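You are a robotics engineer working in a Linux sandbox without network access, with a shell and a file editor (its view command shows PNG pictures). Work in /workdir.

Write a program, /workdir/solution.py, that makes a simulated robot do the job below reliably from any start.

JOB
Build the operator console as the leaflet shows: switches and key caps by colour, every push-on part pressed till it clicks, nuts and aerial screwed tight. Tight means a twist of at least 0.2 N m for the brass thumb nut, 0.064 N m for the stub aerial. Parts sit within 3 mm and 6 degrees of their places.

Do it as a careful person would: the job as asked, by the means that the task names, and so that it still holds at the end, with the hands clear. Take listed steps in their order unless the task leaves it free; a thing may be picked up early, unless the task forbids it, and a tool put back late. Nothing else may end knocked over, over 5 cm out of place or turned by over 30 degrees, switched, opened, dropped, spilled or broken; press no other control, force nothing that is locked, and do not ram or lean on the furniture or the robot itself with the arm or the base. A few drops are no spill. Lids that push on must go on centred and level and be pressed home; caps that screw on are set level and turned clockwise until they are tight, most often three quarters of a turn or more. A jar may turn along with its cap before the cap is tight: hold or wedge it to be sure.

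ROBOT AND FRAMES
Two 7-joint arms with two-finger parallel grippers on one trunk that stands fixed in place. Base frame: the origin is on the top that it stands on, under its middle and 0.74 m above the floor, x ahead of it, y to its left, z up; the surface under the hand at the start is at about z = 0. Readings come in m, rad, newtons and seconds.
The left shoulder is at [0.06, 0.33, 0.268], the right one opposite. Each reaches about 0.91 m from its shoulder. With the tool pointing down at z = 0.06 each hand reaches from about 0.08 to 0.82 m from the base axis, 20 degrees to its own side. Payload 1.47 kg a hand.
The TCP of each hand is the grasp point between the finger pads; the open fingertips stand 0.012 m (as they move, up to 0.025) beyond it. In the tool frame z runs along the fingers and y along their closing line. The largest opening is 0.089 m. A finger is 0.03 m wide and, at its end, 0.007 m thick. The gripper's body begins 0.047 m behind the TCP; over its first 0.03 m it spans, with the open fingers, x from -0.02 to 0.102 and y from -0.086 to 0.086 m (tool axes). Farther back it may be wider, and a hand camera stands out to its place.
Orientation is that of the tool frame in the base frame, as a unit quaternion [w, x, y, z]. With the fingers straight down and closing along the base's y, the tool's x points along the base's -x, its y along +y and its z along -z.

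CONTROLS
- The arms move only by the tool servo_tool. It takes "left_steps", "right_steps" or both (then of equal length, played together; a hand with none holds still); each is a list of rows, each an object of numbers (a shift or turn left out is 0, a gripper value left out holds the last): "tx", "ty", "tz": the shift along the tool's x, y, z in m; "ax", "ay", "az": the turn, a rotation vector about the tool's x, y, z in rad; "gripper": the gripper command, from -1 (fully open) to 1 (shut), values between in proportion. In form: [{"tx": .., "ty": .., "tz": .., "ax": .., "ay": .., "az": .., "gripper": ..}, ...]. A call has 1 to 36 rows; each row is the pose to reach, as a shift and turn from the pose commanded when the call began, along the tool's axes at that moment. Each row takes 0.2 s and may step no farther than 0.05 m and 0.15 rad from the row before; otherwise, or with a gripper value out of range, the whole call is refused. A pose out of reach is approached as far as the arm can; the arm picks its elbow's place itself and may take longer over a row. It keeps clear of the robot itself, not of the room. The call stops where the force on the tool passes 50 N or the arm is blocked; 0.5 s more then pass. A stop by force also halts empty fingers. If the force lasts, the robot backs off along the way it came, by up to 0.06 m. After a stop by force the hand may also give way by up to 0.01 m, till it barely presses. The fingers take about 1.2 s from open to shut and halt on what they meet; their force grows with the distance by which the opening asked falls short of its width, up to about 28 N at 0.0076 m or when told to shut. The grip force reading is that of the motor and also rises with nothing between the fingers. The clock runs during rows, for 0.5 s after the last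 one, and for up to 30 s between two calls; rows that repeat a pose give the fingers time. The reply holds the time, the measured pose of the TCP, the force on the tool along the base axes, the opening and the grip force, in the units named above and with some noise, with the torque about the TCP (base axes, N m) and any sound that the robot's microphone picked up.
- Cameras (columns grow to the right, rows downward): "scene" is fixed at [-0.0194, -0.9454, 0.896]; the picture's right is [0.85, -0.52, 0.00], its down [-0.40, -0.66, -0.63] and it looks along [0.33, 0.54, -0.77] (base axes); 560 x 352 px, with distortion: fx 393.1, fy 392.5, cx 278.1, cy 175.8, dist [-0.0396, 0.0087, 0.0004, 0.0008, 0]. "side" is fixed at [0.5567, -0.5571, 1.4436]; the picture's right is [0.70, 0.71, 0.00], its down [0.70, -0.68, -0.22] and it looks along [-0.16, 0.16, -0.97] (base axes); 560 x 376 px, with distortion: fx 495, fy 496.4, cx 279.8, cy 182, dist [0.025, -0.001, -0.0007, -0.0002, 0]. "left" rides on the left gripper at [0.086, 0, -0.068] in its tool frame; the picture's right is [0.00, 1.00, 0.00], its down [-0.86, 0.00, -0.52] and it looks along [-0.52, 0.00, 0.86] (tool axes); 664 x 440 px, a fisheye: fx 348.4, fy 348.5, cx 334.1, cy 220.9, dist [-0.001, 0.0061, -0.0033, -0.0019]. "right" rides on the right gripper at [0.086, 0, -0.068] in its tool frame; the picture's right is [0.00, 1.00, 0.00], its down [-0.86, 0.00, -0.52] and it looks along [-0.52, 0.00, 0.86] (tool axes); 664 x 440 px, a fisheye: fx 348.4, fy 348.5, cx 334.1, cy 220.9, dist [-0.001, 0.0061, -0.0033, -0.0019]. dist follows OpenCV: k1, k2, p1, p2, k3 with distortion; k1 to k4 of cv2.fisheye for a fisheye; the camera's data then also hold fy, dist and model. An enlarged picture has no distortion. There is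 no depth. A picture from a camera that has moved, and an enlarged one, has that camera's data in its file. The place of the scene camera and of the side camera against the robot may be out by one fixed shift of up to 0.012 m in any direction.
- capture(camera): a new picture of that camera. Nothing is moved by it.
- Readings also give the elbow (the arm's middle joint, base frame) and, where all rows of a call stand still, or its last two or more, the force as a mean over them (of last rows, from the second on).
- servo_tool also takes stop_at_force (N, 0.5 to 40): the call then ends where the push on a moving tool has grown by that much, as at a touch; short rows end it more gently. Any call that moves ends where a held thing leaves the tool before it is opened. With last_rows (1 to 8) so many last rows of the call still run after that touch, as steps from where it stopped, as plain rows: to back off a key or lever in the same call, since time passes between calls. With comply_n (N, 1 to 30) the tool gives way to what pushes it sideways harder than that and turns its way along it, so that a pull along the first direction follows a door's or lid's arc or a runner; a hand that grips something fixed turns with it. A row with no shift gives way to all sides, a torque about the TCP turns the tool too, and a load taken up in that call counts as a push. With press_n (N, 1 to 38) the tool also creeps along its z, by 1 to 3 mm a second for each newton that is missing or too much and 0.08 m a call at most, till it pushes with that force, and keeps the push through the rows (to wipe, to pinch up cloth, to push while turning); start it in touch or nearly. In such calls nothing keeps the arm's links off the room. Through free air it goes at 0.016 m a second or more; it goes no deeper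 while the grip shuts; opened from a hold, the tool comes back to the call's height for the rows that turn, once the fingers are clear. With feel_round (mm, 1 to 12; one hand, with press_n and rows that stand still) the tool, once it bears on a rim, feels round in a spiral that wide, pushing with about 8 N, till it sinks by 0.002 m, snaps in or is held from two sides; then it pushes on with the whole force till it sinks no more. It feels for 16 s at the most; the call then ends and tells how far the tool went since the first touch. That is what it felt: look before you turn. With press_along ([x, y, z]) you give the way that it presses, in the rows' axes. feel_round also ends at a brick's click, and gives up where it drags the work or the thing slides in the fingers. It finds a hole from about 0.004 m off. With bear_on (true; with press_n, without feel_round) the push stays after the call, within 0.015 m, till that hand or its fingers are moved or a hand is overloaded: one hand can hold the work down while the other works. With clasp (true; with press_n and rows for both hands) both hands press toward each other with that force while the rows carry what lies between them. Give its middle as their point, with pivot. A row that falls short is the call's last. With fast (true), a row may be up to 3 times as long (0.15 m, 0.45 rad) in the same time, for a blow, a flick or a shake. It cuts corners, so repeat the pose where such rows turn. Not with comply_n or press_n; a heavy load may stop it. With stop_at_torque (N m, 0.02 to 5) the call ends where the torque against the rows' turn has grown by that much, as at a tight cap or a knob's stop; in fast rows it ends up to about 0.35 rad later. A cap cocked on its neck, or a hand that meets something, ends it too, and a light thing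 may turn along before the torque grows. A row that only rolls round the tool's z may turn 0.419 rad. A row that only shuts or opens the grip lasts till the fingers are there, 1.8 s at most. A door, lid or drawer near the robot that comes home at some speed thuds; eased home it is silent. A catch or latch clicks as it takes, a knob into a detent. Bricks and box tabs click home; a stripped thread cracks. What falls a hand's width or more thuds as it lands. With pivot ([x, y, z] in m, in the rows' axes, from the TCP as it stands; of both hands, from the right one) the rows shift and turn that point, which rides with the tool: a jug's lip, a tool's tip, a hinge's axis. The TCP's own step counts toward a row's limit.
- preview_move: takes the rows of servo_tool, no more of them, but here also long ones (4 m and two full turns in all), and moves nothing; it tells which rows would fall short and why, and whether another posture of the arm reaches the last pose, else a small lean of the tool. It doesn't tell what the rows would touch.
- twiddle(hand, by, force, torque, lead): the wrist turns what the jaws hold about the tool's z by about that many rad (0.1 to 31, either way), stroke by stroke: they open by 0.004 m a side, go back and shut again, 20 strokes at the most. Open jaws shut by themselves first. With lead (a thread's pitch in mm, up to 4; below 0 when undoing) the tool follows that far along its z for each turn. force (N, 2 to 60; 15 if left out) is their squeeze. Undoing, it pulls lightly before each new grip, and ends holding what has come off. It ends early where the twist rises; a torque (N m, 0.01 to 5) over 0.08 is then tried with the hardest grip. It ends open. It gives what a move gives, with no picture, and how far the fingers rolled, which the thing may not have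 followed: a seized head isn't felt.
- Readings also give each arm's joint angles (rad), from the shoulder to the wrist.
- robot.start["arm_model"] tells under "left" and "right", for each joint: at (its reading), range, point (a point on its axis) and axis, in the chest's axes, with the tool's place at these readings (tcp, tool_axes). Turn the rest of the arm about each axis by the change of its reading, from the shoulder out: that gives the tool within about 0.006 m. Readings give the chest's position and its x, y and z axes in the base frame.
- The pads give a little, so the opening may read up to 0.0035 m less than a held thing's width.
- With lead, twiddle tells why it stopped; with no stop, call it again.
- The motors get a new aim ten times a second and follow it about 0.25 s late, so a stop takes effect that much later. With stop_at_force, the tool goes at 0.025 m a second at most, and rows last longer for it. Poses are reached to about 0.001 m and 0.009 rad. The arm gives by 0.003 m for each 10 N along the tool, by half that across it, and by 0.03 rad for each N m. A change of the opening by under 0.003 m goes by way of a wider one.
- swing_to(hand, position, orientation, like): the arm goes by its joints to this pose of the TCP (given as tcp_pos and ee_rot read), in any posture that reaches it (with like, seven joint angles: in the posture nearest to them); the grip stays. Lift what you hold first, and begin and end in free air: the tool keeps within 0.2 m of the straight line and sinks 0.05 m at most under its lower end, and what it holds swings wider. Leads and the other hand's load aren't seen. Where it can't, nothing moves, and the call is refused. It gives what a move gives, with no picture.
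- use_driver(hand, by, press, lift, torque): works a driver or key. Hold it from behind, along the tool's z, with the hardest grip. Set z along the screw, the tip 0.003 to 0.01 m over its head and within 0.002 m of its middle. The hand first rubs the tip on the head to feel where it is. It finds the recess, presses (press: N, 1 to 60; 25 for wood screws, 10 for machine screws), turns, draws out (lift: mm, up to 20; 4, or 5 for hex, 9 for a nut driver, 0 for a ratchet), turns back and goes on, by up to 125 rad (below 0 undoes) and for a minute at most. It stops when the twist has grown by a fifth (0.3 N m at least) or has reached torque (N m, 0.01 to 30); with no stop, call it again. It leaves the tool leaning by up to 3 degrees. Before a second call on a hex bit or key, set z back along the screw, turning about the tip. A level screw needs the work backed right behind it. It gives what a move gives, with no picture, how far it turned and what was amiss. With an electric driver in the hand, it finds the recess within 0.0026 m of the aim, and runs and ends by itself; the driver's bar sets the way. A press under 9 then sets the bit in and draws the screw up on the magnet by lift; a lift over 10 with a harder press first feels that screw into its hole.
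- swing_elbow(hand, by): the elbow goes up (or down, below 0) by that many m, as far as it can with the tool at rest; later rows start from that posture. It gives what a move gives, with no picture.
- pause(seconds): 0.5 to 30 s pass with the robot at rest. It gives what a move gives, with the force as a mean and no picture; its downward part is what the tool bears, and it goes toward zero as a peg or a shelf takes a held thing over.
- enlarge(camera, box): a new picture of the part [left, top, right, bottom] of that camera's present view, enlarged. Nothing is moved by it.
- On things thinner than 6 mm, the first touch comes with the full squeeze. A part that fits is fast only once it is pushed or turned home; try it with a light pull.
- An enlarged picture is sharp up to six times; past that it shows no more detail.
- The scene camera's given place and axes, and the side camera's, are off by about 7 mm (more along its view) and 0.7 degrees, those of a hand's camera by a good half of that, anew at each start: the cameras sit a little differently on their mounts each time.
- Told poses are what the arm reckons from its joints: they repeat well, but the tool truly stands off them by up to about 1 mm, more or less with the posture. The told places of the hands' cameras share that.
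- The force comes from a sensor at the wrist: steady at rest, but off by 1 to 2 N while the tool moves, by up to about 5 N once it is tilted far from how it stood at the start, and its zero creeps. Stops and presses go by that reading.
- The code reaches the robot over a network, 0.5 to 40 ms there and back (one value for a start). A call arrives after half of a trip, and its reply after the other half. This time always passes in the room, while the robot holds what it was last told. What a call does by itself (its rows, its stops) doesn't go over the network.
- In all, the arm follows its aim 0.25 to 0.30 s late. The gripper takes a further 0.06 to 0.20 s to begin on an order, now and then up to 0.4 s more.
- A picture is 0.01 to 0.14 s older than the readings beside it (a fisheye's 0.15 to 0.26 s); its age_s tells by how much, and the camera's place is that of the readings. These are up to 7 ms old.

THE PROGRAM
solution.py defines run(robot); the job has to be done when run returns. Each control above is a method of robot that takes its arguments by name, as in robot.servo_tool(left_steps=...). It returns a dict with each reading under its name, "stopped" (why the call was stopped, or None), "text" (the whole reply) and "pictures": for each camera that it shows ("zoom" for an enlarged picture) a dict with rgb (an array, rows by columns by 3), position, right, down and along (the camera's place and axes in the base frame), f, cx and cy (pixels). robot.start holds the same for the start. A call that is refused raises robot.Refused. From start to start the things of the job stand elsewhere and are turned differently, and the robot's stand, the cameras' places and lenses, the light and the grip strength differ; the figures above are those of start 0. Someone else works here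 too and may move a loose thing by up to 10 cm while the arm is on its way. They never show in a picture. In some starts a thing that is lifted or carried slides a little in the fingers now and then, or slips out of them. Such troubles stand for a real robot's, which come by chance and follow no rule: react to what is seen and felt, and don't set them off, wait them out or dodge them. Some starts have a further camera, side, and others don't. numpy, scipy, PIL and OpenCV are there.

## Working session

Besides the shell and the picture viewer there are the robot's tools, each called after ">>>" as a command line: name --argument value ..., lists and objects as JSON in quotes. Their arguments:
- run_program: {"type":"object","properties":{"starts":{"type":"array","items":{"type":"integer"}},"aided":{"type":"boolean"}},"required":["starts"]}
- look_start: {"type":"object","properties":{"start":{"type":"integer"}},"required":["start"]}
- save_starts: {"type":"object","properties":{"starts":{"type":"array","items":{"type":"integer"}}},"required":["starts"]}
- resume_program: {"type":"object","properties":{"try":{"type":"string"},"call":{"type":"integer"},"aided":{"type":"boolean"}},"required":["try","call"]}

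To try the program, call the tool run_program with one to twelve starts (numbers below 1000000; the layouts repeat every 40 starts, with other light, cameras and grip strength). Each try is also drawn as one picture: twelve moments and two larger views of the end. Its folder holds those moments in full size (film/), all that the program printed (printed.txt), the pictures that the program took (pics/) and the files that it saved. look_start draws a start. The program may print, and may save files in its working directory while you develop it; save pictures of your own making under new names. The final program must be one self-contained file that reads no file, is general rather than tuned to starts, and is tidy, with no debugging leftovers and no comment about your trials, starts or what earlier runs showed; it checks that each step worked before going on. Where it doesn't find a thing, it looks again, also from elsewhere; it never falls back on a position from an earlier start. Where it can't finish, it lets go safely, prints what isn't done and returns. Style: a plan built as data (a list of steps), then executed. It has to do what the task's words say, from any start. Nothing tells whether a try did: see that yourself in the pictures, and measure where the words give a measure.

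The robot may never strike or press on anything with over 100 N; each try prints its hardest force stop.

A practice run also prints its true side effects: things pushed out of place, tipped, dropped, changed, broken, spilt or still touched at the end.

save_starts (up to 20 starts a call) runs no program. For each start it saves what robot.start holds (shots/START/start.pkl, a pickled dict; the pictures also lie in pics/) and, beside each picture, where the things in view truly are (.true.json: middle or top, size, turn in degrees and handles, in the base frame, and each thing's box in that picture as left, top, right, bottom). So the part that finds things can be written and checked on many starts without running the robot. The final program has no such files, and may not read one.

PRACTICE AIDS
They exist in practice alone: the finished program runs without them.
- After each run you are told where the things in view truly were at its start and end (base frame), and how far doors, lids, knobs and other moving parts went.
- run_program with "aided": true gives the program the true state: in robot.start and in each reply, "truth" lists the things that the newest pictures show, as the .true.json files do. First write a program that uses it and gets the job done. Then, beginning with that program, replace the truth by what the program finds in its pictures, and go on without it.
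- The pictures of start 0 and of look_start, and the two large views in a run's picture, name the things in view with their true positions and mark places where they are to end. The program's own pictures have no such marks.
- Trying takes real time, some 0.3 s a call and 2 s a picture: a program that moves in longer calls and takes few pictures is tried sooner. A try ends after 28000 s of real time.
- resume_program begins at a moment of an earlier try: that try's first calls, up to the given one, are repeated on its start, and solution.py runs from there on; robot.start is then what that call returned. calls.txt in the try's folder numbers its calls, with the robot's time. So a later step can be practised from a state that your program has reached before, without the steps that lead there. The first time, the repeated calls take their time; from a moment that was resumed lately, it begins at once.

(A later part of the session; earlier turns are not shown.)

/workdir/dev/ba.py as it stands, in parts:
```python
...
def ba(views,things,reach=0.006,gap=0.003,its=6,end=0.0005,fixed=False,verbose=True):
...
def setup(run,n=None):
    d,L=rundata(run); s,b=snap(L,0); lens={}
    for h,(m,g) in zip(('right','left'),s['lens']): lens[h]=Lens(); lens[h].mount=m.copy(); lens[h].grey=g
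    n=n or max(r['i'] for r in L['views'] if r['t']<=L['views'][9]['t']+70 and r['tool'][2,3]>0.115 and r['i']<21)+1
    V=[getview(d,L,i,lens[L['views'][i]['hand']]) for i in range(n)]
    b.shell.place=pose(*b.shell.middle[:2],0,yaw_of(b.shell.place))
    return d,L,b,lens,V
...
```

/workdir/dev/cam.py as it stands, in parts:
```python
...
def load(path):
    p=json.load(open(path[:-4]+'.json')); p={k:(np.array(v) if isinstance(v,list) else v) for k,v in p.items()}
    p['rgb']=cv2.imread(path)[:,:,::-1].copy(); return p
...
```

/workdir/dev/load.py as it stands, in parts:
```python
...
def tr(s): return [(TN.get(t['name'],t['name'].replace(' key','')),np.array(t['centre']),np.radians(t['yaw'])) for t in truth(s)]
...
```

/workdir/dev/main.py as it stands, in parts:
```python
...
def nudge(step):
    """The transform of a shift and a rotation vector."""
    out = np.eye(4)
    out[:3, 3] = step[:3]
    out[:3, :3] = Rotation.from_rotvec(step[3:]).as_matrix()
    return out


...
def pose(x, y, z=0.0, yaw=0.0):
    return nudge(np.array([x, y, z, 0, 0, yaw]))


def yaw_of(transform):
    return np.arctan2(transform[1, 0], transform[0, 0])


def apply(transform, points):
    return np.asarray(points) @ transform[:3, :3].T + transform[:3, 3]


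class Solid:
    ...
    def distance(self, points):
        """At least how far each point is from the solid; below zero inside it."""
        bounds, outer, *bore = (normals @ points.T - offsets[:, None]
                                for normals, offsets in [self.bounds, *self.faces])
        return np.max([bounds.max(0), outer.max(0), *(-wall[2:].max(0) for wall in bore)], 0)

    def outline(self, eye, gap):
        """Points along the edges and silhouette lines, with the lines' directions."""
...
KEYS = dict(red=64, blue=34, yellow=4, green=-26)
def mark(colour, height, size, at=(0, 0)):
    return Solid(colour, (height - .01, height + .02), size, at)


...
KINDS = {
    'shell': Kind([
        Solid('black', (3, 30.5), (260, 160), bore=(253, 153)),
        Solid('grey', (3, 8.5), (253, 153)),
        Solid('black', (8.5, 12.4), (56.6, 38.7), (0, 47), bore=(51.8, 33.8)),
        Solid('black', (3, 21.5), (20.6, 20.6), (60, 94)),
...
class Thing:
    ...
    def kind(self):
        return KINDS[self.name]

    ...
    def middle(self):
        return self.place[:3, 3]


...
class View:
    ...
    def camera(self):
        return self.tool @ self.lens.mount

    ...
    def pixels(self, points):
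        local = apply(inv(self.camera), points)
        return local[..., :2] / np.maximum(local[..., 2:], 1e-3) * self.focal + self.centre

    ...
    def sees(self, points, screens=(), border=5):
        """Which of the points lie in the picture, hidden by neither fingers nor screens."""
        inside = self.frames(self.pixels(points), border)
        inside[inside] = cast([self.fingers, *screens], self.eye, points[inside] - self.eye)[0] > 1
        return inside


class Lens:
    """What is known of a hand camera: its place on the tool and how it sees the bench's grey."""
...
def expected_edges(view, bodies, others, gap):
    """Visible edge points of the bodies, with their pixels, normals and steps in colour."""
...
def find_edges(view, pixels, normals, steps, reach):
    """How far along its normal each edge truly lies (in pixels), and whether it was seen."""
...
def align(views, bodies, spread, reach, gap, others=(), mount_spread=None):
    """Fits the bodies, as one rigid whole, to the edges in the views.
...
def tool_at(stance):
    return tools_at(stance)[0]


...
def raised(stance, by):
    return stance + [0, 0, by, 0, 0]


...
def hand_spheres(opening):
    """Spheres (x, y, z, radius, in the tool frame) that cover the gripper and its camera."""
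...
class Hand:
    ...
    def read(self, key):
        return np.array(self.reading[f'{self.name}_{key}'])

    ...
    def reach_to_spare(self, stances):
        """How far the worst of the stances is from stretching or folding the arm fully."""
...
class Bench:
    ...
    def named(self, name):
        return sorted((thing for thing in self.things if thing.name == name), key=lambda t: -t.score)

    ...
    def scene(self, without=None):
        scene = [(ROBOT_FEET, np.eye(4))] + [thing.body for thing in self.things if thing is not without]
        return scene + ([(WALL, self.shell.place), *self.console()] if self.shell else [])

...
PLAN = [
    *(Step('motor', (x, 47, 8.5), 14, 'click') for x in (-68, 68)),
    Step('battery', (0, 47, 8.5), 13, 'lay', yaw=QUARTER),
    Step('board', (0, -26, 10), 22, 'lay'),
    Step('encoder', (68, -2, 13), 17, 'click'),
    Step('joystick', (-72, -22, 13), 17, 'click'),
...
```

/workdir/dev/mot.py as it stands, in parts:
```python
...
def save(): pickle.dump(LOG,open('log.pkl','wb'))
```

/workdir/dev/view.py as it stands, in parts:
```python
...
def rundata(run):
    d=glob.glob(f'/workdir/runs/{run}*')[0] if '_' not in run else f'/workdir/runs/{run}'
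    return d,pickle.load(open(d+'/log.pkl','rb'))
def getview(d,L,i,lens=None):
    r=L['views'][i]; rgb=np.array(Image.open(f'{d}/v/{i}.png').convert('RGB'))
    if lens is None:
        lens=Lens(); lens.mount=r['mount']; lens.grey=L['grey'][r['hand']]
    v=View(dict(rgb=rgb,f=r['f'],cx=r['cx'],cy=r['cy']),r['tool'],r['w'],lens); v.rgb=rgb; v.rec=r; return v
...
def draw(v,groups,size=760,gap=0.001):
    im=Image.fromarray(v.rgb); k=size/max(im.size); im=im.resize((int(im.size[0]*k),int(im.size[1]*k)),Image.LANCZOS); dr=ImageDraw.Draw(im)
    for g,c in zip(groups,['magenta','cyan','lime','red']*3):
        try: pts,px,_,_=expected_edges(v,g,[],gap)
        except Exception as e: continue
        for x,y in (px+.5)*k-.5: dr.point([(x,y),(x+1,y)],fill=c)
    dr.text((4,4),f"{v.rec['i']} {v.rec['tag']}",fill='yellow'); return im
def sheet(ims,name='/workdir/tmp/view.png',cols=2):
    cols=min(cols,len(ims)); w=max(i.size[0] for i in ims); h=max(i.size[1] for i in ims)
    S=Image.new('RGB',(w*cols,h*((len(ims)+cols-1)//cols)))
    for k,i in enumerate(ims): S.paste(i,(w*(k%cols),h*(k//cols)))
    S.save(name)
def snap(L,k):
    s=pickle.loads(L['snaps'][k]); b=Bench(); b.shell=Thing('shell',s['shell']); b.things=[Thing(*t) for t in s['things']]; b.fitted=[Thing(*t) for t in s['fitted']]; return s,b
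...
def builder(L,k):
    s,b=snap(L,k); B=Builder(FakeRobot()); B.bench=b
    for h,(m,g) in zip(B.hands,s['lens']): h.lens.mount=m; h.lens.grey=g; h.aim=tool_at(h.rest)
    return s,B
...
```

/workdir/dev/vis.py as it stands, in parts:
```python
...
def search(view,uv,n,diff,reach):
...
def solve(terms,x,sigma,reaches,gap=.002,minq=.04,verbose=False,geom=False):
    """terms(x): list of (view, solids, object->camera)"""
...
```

View /workdir/tmp/view.png

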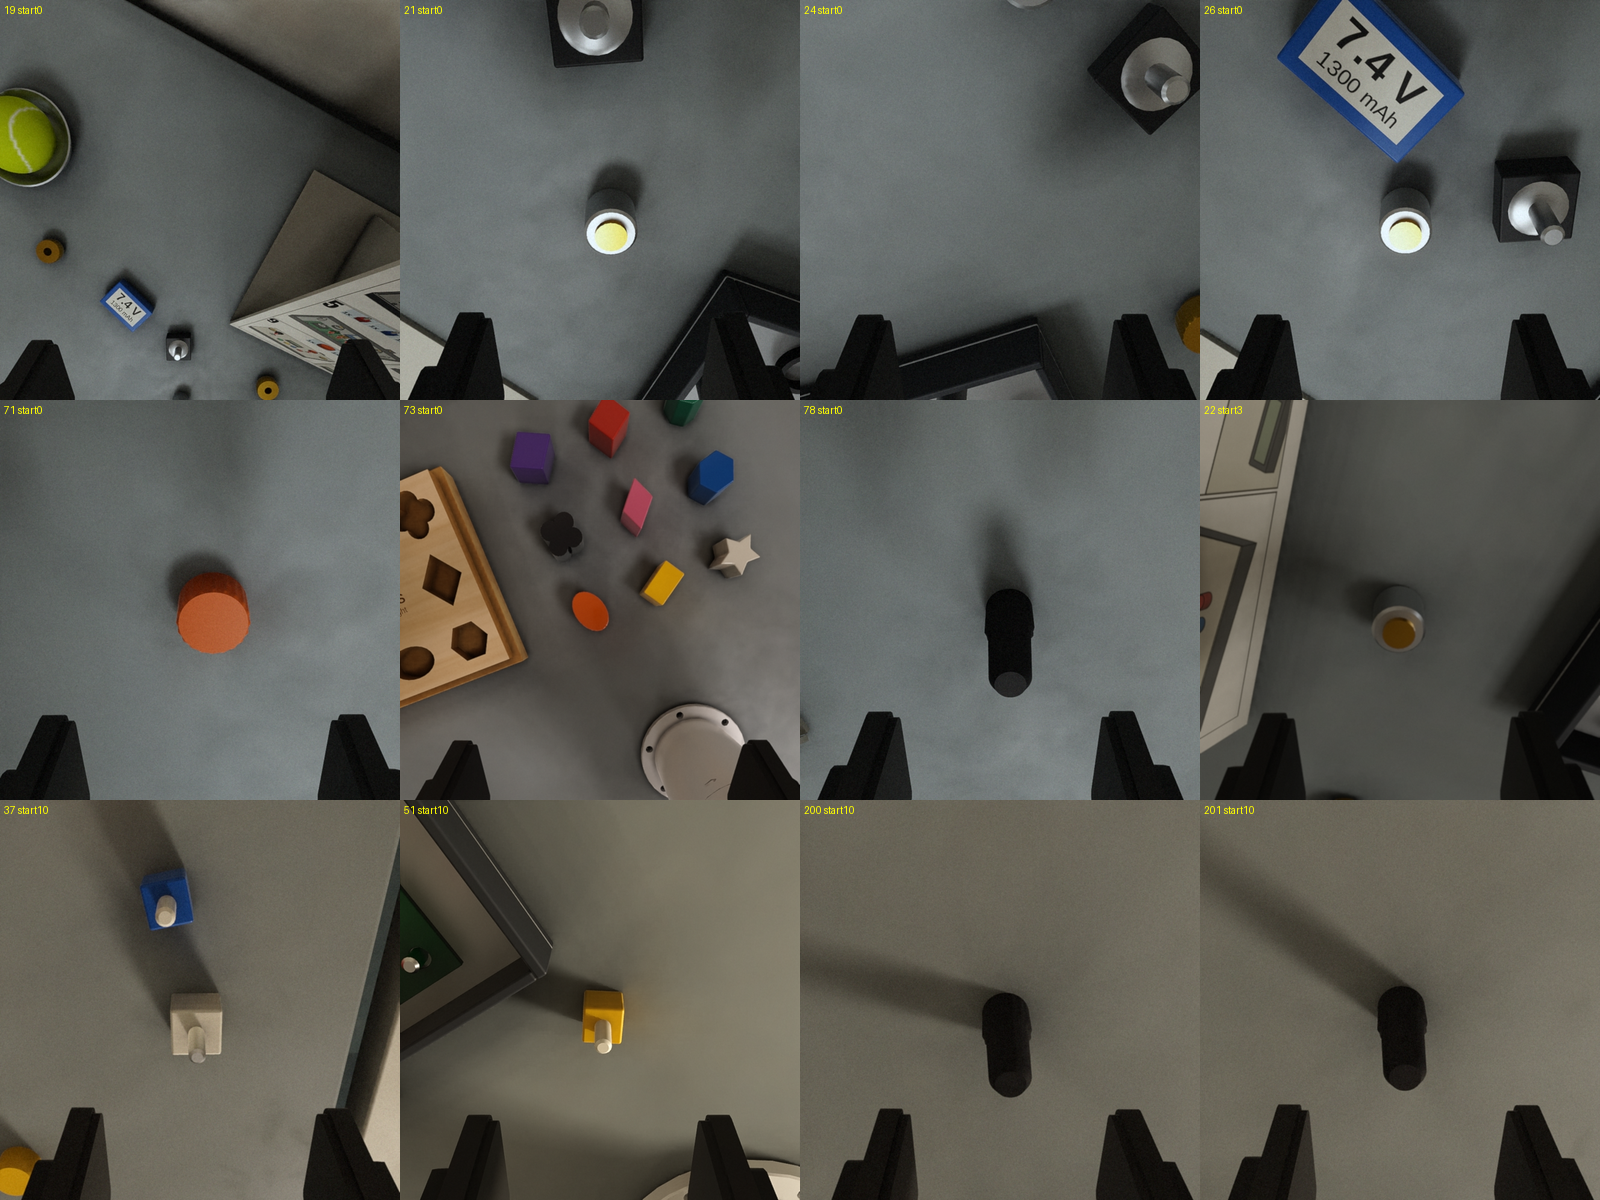

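```bash
cd /workdir/dev; cat > obs.py <<'E'
# collect observations (run, view, kind, place, occluders) from runs 015
from ba import *
import re
OBS=[]
for run in sys.argv[1:]:
    d,L,b,lens,V=setup(run,18)
    if not os.path.exists(d+'/ba.pkl'):
        things=[b.shell]+[t for t in b.things if t.name not in('clutter','leaflet','ball') and t.score>.6]
        ba(V,things); pickle.dump({h:l.mount for h,l in lens.items()},open(d+'/ba.pkl','wb'))
    for h,m in pickle.load(open(d+'/ba.pkl','rb')).items(): lens[h].mount=m
    T=tr(int(run.split('start')[1]))
    for v in V:
        for t in [b.shell]+[t for t in b.things if t.name not in('clutter','leaflet','ball') and t.score>.6]:
            if v.sees(t.middle[None],[],60)[0] and norm(v.eye-t.middle)<(.45 if t.kind.large else .3): OBS.append((run,v.rec['i'],'far',t.name,t.place,[]))
    txt=open(d+'/log.txt').read(); k=-1; calls=[pickle.loads(s) for s in L['snaps']]
    for line in txt.split('\n'):
        if '] call ' in line: k+=1; s,bb=snap(L,k); st=PLAN[s['step']]
        if m:=re.search(r'measured ([a-z ]+)\(([-\d.]+),([-\d.]+),([-\d]+);.* v(\d+)',line):
            OBS.append((run,int(m[5]),'bench',m[1],pose(float(m[2]),float(m[3]),0,np.radians(float(m[4]))),[]))
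        if m:=re.search(r'\] (held|after) .* v(\d+)',line):
            r=L['views'][int(m[2])]; sh=pose(*bb.shell.middle[:2],0,yaw_of(bb.shell.place))
            done=[('shell',sh)]+[(p.part,sh@p.place) for p in PLAN[:s['step']] if not (run=='015_start0' and p.part in('motor','battery'))]
            if m[1]=='held':
                own=(st.part,r['tool']@r['load'][1]); OBS.append((run,r['i'],'held',*own,done))
            else:
                own=(st.part,sh@st.place); OBS.append((run,r['i'],'after',*own,done))
            for n,p in done:
                if KINDS[n].large: OBS.append((run,r['i'],'host',n,p,[x for x in done if x[0]!=n]+[own]))
pickle.dump(OBS,open('/workdir/tmp/obs.pkl','wb')); print(len(OBS))
from collections import Counter; print(Counter((o[3].split()[-1],o[2]) for o in OBS))
E
cat > refine.py <<'E'
from view import *
import functools
OBS=pickle.load(open('/workdir/tmp/obs.pkl','rb'))
@functools.cache
def rd(run):
    d,L=rundata(run); lens={}
    for h,m in pickle.load(open(d+'/ba.pkl','rb')).items(): lens[h]=Lens(); lens[h].mount=m; lens[h].grey=L['grey'][h]
    return d,L,lens
def gv(run,i):
    d,L,lens=rd(run); return getview(d,L,i,lens[L['views'][i]['hand']])
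def pts_of(so,eye,gap): return np.vstack([s.outline(eye,gap)[0] for s in so])
def refine(kind,make,x0,sig=1.0,tags=None,its=4,maxn=40,spans=(0.0012,0.0008,0.0006,0.0005),keepsrc=None):
    obs=[o for o in OBS if o[3].split()[-1]==kind and (tags is None or o[2] in tags)]
    obs=[obs[i] for i in np.unique(np.linspace(0,len(obs)-1,maxn).astype(int))]
    x0=np.array(x0,float); x=x0.copy(); large=KINDS[obs[0][3]].large; gap=0.003 if large else 0.001; sig=np.ones(len(x))*sig
    items=[]
    for run,i,tag,name,place,occ in obs:
        v=gv(run,i); occ=[(KINDS[n].solids,p) for n,p in occ]
        pl,ag=align([v],[(make(x,name.split()[0]),place)],[.003,.003,1e-5,1e-5,1e-5,.05],0.004,gap,occ)
        if ag>0.2: items.append([v,name,pl,occ,np.zeros(6)])
    P=np.diag(np.array([.003,.003,.0006,.004,.004,.05])**-2.)
    for span in spans:
        H=np.diag(sig**-2.); g=-(x-x0)/sig**2; back=[]; res=[]
        for it in items:
            v,name,pl,occ,tot=it; col=name.split()[0]; so=make(x,col); eye=apply(inv(pl),v.eye)
            pts,px,nr,st=expected_edges(v,[(so,pl)],occ,gap)
            if len(pts)<15: back.append(None); continue
            allp=pts_of(so,eye,gap); loc=apply(inv(pl),pts)
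            from scipy.spatial import cKDTree
            idx=cKDTree(allp).query(loc)[1]
            seen=apply(inv(v.camera),pts); sc=v.focal/seen[:,2]; w=max(1.5,span*np.median(sc)); off,f=find_edges(v,px,nr,st,w)
            pull=np.c_[nr,-(nr*seen[:,:2]).sum(1)/seen[:,2]]; drag=pull@v.camera[:3,:3].T@pl[:3,:3]
            A=np.c_[drag,np.cross(loc,drag)]; B=np.zeros((len(pts),len(x)))
            for j in range(len(x)):
                for e in (1e-5,-1e-5):
                    y=x.copy(); y[j]+=e; q=pts_of(make(y,col),eye,gap)
                    if len(q)==len(allp): B[:,j]=((q-allp)[idx]/e*drag).sum(1); break
            r=off/sc; ch=np.zeros(6)
            for k in range(4):
                wt=f/(1+((r-A@ch)/(span*.6))**2)**2/(0.0003**2+(1/sc)**2)*min(1,80/len(pts)); Haa=A.T@(A*wt[:,None])+P; ga=A.T@(wt*r)-P@tot; ch=np.linalg.solve(Haa,ga)
            Hab=A.T@(B*wt[:,None]); K=np.linalg.solve(Haa,Hab); H+=B.T@(B*wt[:,None])-Hab.T@K; g+=B.T@(wt*r)-Hab.T@ch; back.append((ch,K)); res.append(np.where(f,np.abs(r-A@ch),1))
        dx=np.linalg.solve(H,g); x+=dx
        for it,bk in zip(items,back):
            if bk: c=bk[0]-bk[1]@dx; it[2]=it[2]@nudge(c); it[4]+=c
        res=np.concatenate(res)
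    print(kind,len(items),'/',len(obs),'med',round(np.median(res)*1000,2),'<.3:',round(np.mean(res<3e-4),2),'meanz',(np.mean([i[4][2] for i in items])*1000).round(2))
    print('  x ',x.round(2).tolist()); print('  sd',np.sqrt(np.diag(inv(H))).round(2).tolist(),flush=True)
    return x,items
S=Solid
M=dict(
shell=(lambda x,c:[S('black',(x[0],x[1]),(260+x[2],160+x[2]),bore=(260-x[3],160-x[3])),S('grey',(3,x[4]),(260-x[3],160-x[3])),
  S('black',(x[4],x[5]),(x[6],x[7]),(0,x[8]),bore=(x[9],x[10])),S('black',(3,x[11]),(x[12],x[12]),(x[13],x[14])),S('brass',(x[11],x[15]),x[16],(x[13],x[14])),
  *(S('black',(x[4],x[17]),x[18],(s*x[19],x[20]),bore=x[21]) for s in(-1,1)),*(S('grey',(x[4],x[22]),x[23],(s*112,30)) for s in(-1,1)),*(S('grey',(x[22],x[24]),x[25],(s*112,30)) for s in(-1,1)),
  *(S('grey',(x[4],x[26]),x[27],(s*x[28],x[29])) for s in(-1,1))],
  [3,30.5,0,7,8.5,12.4,56.6,38.7,47,51.8,33.8,21.5,20.6,60,94,28.5,5.5,13.7,27,68,47,20.8,30.5,14,43,8,21,6,89,-56]),
board=(lambda x,c:[S('pcb',(0,x[0]),(x[1],x[2]),(0,x[3])),S('steel',(x[0],x[4]),(x[5],x[6]),(0,x[7])),S('black',(x[0],x[8]),(x[9],x[9]),(x[10],x[11]),bore=(x[12],x[12])),
  S('cream',(x[0],x[8]),(x[13],x[13]),(x[14],x[15]),bore=(x[16],x[16])),*(S(k,(x[0],x[8]),(x[17],x[17]),(p,-18),bore=(x[18],x[18])) for k,p in KEYS.items())],
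  [3,200,80,0,16.7,31.8,19.8,19,6.6,34.4,-72,4,29.3,25.3,68,24,20.3,21.3,16.3]),
plate=(lambda x,c:[S('cream',(0,x[0]),(x[1],x[2])),S('black',(x[0],x[3]),(x[4],x[5]),(0,x[6])),mark('lcd',x[3],(x[7],x[8]),(0,x[6])),mark('shade',x[0],x[9],(x[10],x[11])),mark('shade',x[0],x[12],(x[13],x[14])),
  *(mark('shade',x[0],x[15],(p,30)) for p in(-112,112)),*(mark('shade',x[0],x[16],(p,x[17])) for p in KEYS.values())],[3,260,160,17,56,27.5,6,48.3,18.3,22,-72,-22,14,68,-2,9.8,13,-44]),
motor=(lambda x,c:[S('steel',(0,x[0]-1),x[1]),S('steel',(x[0]-1,x[0]),x[1],top=x[2]),S('brass',(x[0],x[3]),x[4])],[18,20,18.2,22,12]),
battery=(lambda x,c:[S('blue',(0,x[0]),(x[1],x[2])),mark('white',x[0],(x[3],x[4]))],[18.8,31.7,49.7,24,40]),
encoder=(lambda x,c:[S('cream',(0,x[0]),(x[1],x[1])),S('steel',(x[0],x[2]),x[3])],[15.8,18.8,33,6]),
joystick=(lambda x,c:[S('black',(0,x[0]),(x[1],x[1])),S('steel',(x[0],x[2]),x[3],top=x[4]),S('steel',(x[2],x[5]),x[4])],[15,27.8,17,22.2,7.5,36]),
nut=(lambda x,c:[S('brass',(0,x[0]),x[1]),S('brass',(x[0],x[2]),x[3]),mark('black',x[2],x[4])],[5.5,18,16,25.3,8.8]),
knob=(lambda x,c:[S('orange',(0,x[0]),x[1]),S('orange',(x[0],x[2]),x[1],top=x[3])],[14,27.8,16,26]),
grip=(lambda x,c:[S('black',(0,x[0]),x[1]),S('black',(x[0],x[2]),x[1],top=x[3]),S('black',(x[2],x[4]),x[3]),S('black',(x[4],x[5]),x[3],top=x[6])],[14,18,18,25,32,37,19]),
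aerial=(lambda x,c:[S('black',(0,x[0]),x[1]),S('black',(x[0],x[2]),x[1],top=x[3]),S('black',(x[2],x[4]),x[3],top=x[5]),S('black',(x[4],x[6]),x[5],top=x[7])],[17,18.8,21,15.8,46,13.8,50,9.5]),
switch=(lambda x,c:[S(c,(0,x[0]),(x[1],x[1])),S('white',(x[0],x[2]),x[3])],[15.8,14.9,30.7,6]),
cap=(lambda x,c:[S(c,(0,x[0]),x[1]),S(c,(x[0],x[2]),x[1],top=x[3])],[11.7,20,13,17.6]))
if __name__=='__main__':
    for k in sys.argv[1:]:
        x,items=refine(k,*M[k],sig=1.0 if k in('shell','board','plate') else 2.,maxn=45,spans=(0.0012,0.0008,0.0006,0.0005) if k in('shell','board','plate') else (.002,.0015,.001,.0007,.0005))
        ims=[]
        items=[i for i in items if norm(i[0].eye-i[2][:3,3])<.2] or items
        for v,name,pl,occ,_ in [items[i] for i in np.linspace(0,len(items)-1,4).astype(int)]:
            so=M[k][0](x,name.split()[0]); v.rgb=(255*(v.rgb/255.)**.6).astype(np.uint8); v.rec['tag']=''
            if KINDS[name].large: ims.append(draw(v,[[(so,pl)]],760,.002)); continue
            c=v.pixels(apply(pl,[0,0,KINDS[name].height/2])); h=0.026*v.focal/norm(v.eye-pl[:3,3]); kk=200/h
            ims.append(draw(v,[[(so,pl)]],int(max(v.rgb.shape)*kk),.001).crop((*(c*kk-200).astype(int),*((c*kk-200).astype(int)+400))))
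        sheet(ims,f'/workdir/tmp/ref_{k}.png',2 if KINDS[name].large else 4)
E
export OMP_NUM_THREADS=1; timeout 400 python3 obs.py 015_start0 015_start3 015_start10 015_start12; (timeout 500 python3 refine.py shell motor battery encoder joystick nut > ../tmp/a.txt &  timeout 500 python3 refine.py board plate knob grip aerial switch cap > ../tmp/b.txt; wait); cat ../tmp/a.txt ../tmp/b.txt
```

```text
584
Counter({('shell', 'host'): 138, ('board', 'host'): 117, ('plate', 'host'): 64, ('shell', 'far'): 33, ('switch', 'bench'): 16, ('cap', 'bench'): 16, ('cap', 'held'): 16, ('switch', 'held'): 15, ('switch', 'after'): 15, ('cap', 'after'): 12, ('nut', 'bench'): 9, ('nut', 'held'): 8, ('nut', 'after'): 8, ('plate', 'far'): 7, ('motor', 'bench'): 7, ('aerial', 'bench'): 6, ('board', 'bench'): 5, ('motor', 'held'): 5, ('board', 'far'): 4, ('board', 'held'): 4, ('encoder', 'bench'): 4, ('encoder', 'held'): 4, ('encoder', 'after'): 4, ('joystick', 'bench'): 4, ('joystick', 'held'): 4, ('joystick', 'after'): 4, ('plate', 'bench'): 4, ('plate', 'held'): 4, ('grip', 'bench'): 4, ('grip', 'held'): 4, ('grip', 'after'): 4, ('motor', 'after'): 4, ('battery', 'bench'): 4, ('plate', 'after'): 3, ('battery', 'held'): 3, ('battery', 'after'): 3, ('knob', 'bench'): 3, ('knob', 'held'): 3, ('knob', 'after'): 3, ('aerial', 'held'): 3, ('aerial', 'after'): 3, ('board', 'after'): 2, ('switch', 'far'): 1})
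shell 31 / 45 med 0.09 <.3: 0.77 meanz -0.01
  x  [3.11, 30.66, -0.24, 7.69, 8.58, 12.86, 56.53, 38.51, 47.0, 51.71, 33.72, 22.15, 20.87, 59.99, 94.03, 27.56, 5.76, 13.93, 27.11, 68.02, 47.02, 20.62, 31.22, 14.13, 41.89, 8.55, 20.01, 5.86, 89.09, -55.93]
  sd [0.32, 0.2, 0.2, 0.15, 0.18, 0.22, 0.15, 0.18, 0.08, 0.18, 0.17, 0.4, 0.24, 0.12, 0.14, 0.47, 0.25, 0.28, 0.11, 0.07, 0.08, 0.18, 0.28, 0.17, 0.32, 0.23, 0.29, 0.12, 0.18, 0.15]
motor 16 / 16 med 0.07 <.3: 0.82 meanz 0.04
  x  [18.59, 19.62, 18.11, 21.07, 12.04]
  sd [0.13, 0.09, 0.05, 0.13, 0.04]
battery 10 / 10 med 0.03 <.3: 0.94 meanz -0.04
  x  [19.32, 30.85, 49.56, 22.18, 40.13]
  sd [0.12, 0.11, 0.1, 0.07, 0.09]
encoder 12 / 12 med 0.1 <.3: 0.7 meanz 0.03
  x  [15.39, 19.04, 31.82, 5.98]
  sd [0.17, 0.06, 0.17, 0.07]
joystick 12 / 12 med 0.08 <.3: 0.79 meanz 0.01
  x  [15.46, 27.65, 17.0, 22.2, 6.26, 35.62]
  sd [0.16, 0.07, 2.0, 2.0, 0.12, 0.13]
nut 25 / 25 med 0.04 <.3: 0.88 meanz 0.0
  x  [4.86, 17.67, 16.19, 24.78, 8.69]
  sd [0.48, 0.88, 0.42, 0.09, 0.04]
board 20 / 45 med 0.09 <.3: 0.82 meanz 0.09
  x  [3.29, 199.7, 79.61, 0.17, 16.51, 31.95, 19.83, 19.15, 6.86, 34.03, -72.06, 4.23, 29.14, 25.24, 68.12, 24.17, 20.41, 21.11, 16.3]
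  sd [0.14, 0.19, 0.12, 0.06, 0.17, 0.15, 0.14, 0.08, 0.14, 0.12, 0.1, 0.1, 0.25, 0.1, 0.08, 0.08, 0.14, 0.04, 0.06]
plate 45 / 45 med 0.08 <.3: 0.86 meanz 0.06
  x  [3.33, 260.06, 160.02, 17.71, 56.67, 26.99, 6.05, 48.21, 18.23, 22.13, -72.12, -22.09, 14.14, 68.08, -2.16, 10.11, 13.16, -44.11]
  sd [0.11, 0.15, 0.14, 0.13, 0.15, 0.1, 0.07, 0.14, 0.07, 0.09, 0.09, 0.09, 0.08, 0.07, 0.08, 0.11, 0.04, 0.07]
knob 9 / 9 med 0.05 <.3: 0.83 meanz -0.04
  x  [13.92, 28.0, 16.35, 26.34]
  sd [0.66, 0.12, 0.12, 0.06]
grip 12 / 12 med 0.03 <.3: 0.99 meanz 0.03
  x  [14.0, 17.79, 16.28, 25.06, 30.79, 35.14, 21.15]
  sd [2.0, 0.2, 0.2, 0.08, 0.32, 0.19, 0.17]
aerial 12 / 12 med 0.04 <.3: 0.96 meanz -0.0
  x  [14.24, 18.95, 21.0, 15.8, 45.25, 14.2, 49.44, 10.71]
  sd [1.06, 0.15, 2.0, 2.0, 0.32, 0.07, 0.26, 0.21]
switch 45 / 45 med 0.12 <.3: 0.74 meanz 0.04
  x  [15.23, 14.92, 29.69, 5.95]
  sd [0.08, 0.03, 0.07, 0.03]
cap 44 / 44 med 0.05 <.3: 0.82 meanz -0.02
  x  [10.83, 20.02, 13.06, 18.15]
  sd [0.2, 0.05, 0.05, 0.03]
```

```bash
cd /workdir/tmp; python3 - <<'E'
from PIL import Image
ks='motor encoder joystick knob grip aerial switch nut'.split()
ims=[Image.open(f'ref_{k}.png').resize((1000,250),Image.LANCZOS) for k in ks]
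S=Image.new('RGB',(2000,1000))
for i,m in enumerate(ims): S.paste(m,(1000*(i%2),250*(i//2)))
S.save('view.png')
E
```

```text
(no output)
```

View /workdir/tmp/view.png

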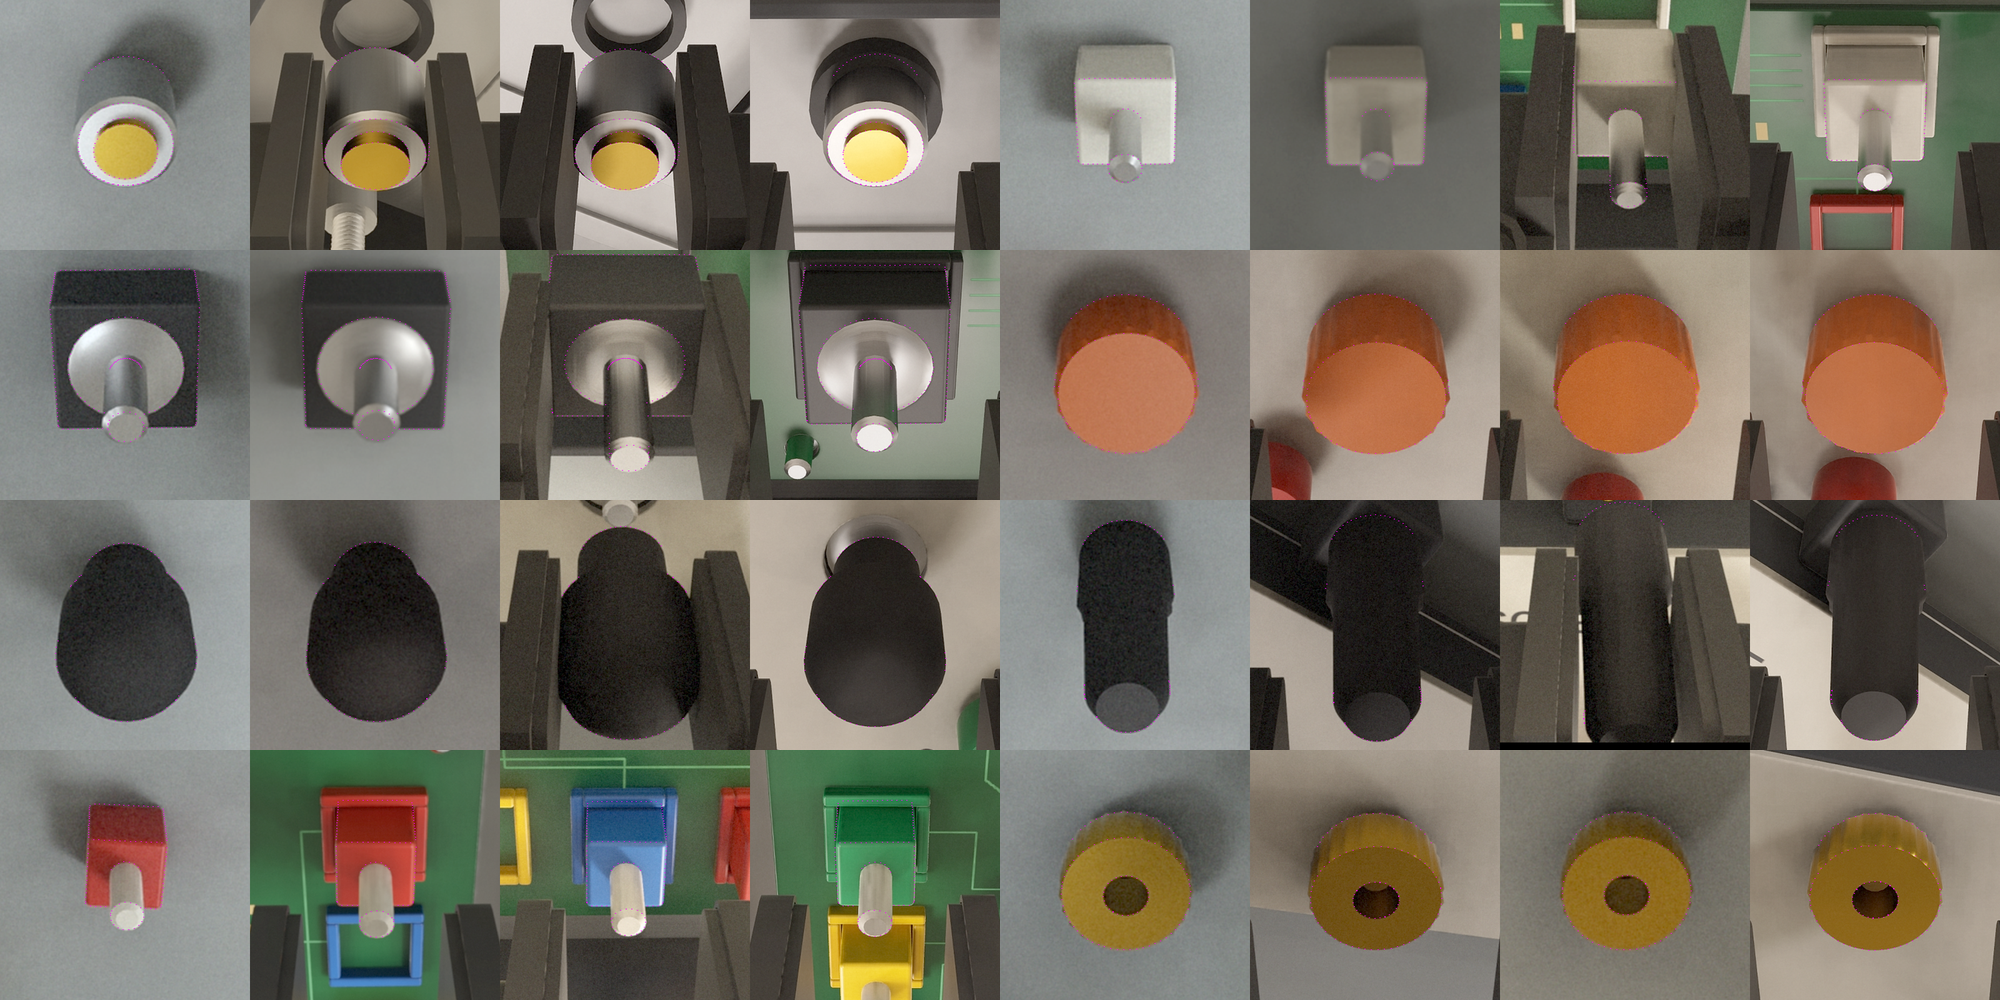

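```bash
cd /workdir/dev; python3 - <<'E'
s=open('refine.py').read()
s=s.replace("if __name__","""def stem(c,h,d,at=(0,0),ch=1): return [S(c,(h[0],h[1]-ch),d,at),S(c,(h[1]-ch,h[1]),d,at,top=d-2*ch)]
M['switch']=(lambda x,c:[S(c,(0,x[0]),(x[1],x[1])),*stem('white',(x[0],x[2]),x[3],ch=x[4])],[15.6,14.9,31,6,1])
M['encoder']=(lambda x,c:[S('cream',(0,x[0]),(x[1],x[1])),*stem('steel',(x[0],x[2]),x[3],ch=x[4])],[15.6,19,33,6,1])
M['joystick']=(lambda x,c:[S('black',(0,x[0]),(x[1],x[1])),S('steel',(x[0],x[2]),x[3],top=x[4]),*stem('steel',(x[2],x[5]),x[4],ch=x[6])],[15.5,27.8,17.5,21,7,37,1])
M['aerial']=(lambda x,c:[S('black',(0,x[0]),x[1]),S('black',(x[0],x[2]),x[3],top=x[4]),S('black',(x[2],x[5]),x[4],top=x[6])],[23,19,45.2,15.8,14.2,49.5,10.7])
if __name__""")
open('refine.py','w').write(s)
E
export OMP_NUM_THREADS=1; (timeout 500 python3 refine.py encoder joystick aerial > ../tmp/a.txt &  timeout 500 python3 refine.py switch > ../tmp/b.txt; wait); cat ../tmp/a.txt ../tmp/b.txt; cd ../tmp; python3 - <<'E'
from PIL import Image
ks='joystick aerial'.split()
ims=[Image.open(f'ref_{k}.png') for k in ks]
S=Image.new('RGB',(1600,800))
for i,m in enumerate(ims): S.paste(m,(0,400*i))
S.save('view.png')
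E
```

```text
encoder 12 / 12 med 0.08 <.3: 0.71 meanz 0.02
  x  [15.42, 19.03, 32.88, 6.06, 1.03]
  sd [0.21, 0.06, 0.19, 0.08, 0.05]
joystick 12 / 12 med 0.06 <.3: 0.8 meanz 0.02
  x  [15.69, 27.62, 16.88, 22.23, 7.91, 35.74, 0.96]
  sd [0.1, 0.07, 0.15, 0.06, 0.11, 0.12, 0.07]
aerial 12 / 12 med 0.09 <.3: 0.89 meanz -0.01
  x  [17.64, 18.15, 44.43, 15.8, 14.23, 49.38, 11.52]
  sd [0.6, 0.16, 0.51, 2.0, 0.08, 0.26, 0.19]
switch 44 / 45 med 0.12 <.3: 0.73 meanz 0.04
  x  [15.32, 14.89, 30.76, 6.01, 0.94]
  sd [0.08, 0.03, 0.07, 0.03, 0.03]
```

View /workdir/tmp/view.png

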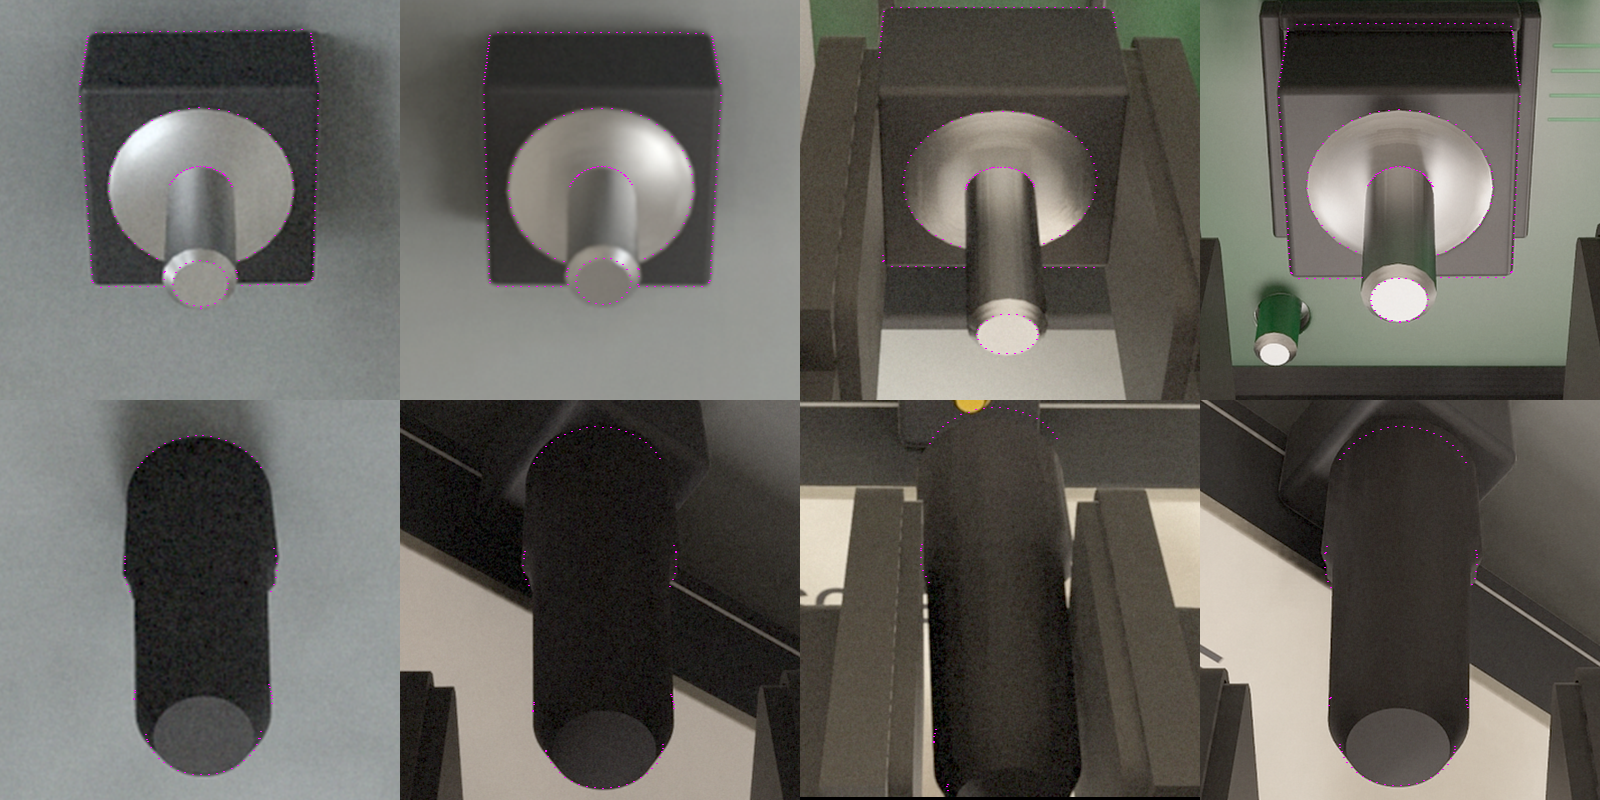

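```bash
cd /workdir/dev; grep -B3 -A1 "go MISHAP" ../runs/015_start10/log.txt | cut -c1-250; grep -h "preview" ../runs/015_start*/log.txt | sed 's/.*(row [0-9]*: //; s/short by.*rad//' | sort | uniq -c; grep -h "!!" ../runs/015_start*/log.txt | cut -c1-200; python3 - <<'E'
from view import *
def culprit(bench,stance,spheres,without=None):
    T=tool_at(stance); C=apply(T,spheres[:,:3]); best=(99,)
    names=['feet']+[t.name for t in bench.things if t is not without]+['wall','shell']+[t.name for t in bench.fitted]
    for n,(so,pl) in zip(names,bench.scene(without)):
        for j,s in enumerate(so):
            g=s.distance(apply(inv(pl),C))-spheres[:,3]; i=g.argmin()
            if g[i]*1000<best[0]: best=(float(round(g[i]*1000,1)),n,j,(spheres[i]*1000).round().tolist())
    return best
for run,name in (('015_start10','yellow switch'),('015_start0','battery')):
    d,L=rundata(run)
    k=[i for i,s in enumerate(L['snaps']) if PLAN[pickle.loads(s)['step']].part==name][-1]
    s,B=builder(L,k); t=B.bench.named(name)[0]; print(name,t.middle,np.degrees(yaw_of(t.place)))
    for h in B.hands:
        for hd in (yaw_of(t.place)+np.arange(4)*np.pi/2):
            st=np.r_[t.middle[:2],0.031,hd,0]
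            print(h.name,round(hd,2),round(h.reach_to_spare([st,raised(st,.07)]),3),culprit(B.bench,st,hand_spheres(t.kind.width+.012),t))
E
```

```text
[720/1245] picked left w 0.026 gf 28.30 [0.56, 0.19, 0.09, 2.75, -0.0] q [0.8, 0.4, -0.6, 2.0, 0.3, 0.8, -0.3]
[727/1256] set down nut(0.480,0.143,157;1.00)
[737/1267] missed [-1.2, 0.5, 4.1]mm [5, -9, -1]mrad 20 []
[737/1267] go MISHAP the right hand was stopped on its way
[737/1267] pick MISHAP the right hand was stopped on its way
      6 the arm would meet the other arm; ; no clear posture reaches the last pose from here; it does with the tool turned by [-0.244, 0
     27 the arm would meet the robot's body; ; another posture of the arm reaches the last pose)
      3 the arm would meet the robot's body; ; no clear posture reaches the last pose from here; it does with the tool turned by [-0.
yellow switch [ 0.2206 -0.344  -0.    ] 54.53581739435799
right 0.95 -0.018 (-1.8, 'clutter', 0, [0.0, 27.0, -27.0, 15.0])
right 2.52 -0.018 (-4.7, 'clutter', 0, [-9.0, -20.0, 3.0, 7.0])
right 4.09 -0.018 (-1.8, 'clutter', 0, [0.0, -27.0, -27.0, 15.0])
right 5.66 -0.018 (-4.7, 'clutter', 0, [9.0, 20.0, 3.0, 7.0])
left 0.95 0.018 (-1.8, 'clutter', 0, [0.0, 27.0, -27.0, 15.0])
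left 2.52 0.018 (-4.7, 'clutter', 0, [-9.0, -20.0, 3.0, 7.0])
left 4.09 0.018 (-1.8, 'clutter', 0, [0.0, -27.0, -27.0, 15.0])
left 5.66 0.018 (-4.7, 'clutter', 0, [9.0, 20.0, 3.0, 7.0])
battery [ 0.5101 -0.0216  0.    ] 159.48713018667067
right 2.78 0.163 (-1.5, 'clutter', 0, [-9.0, 37.0, -2.0, 7.0])
right 4.35 0.163 (10.2, 'clutter', 0, [-12.0, -34.0, 17.0, 4.0])
right 5.93 0.163 (-1.5, 'clutter', 0, [9.0, -37.0, -2.0, 7.0])
right 7.5 0.163 (10.2, 'clutter', 0, [12.0, 34.0, 9.0, 4.0])
left 2.78 0.138 (-1.5, 'clutter', 0, [-9.0, 37.0, -2.0, 7.0])
left 4.35 0.138 (10.2, 'clutter', 0, [-12.0, -34.0, 17.0, 4.0])
left 5.93 -1.0 (-1.5, 'clutter', 0, [9.0, -37.0, -2.0, 7.0])
left 7.5 0.138 (10.2, 'clutter', 0, [12.0, 34.0, 9.0, 4.0])
```

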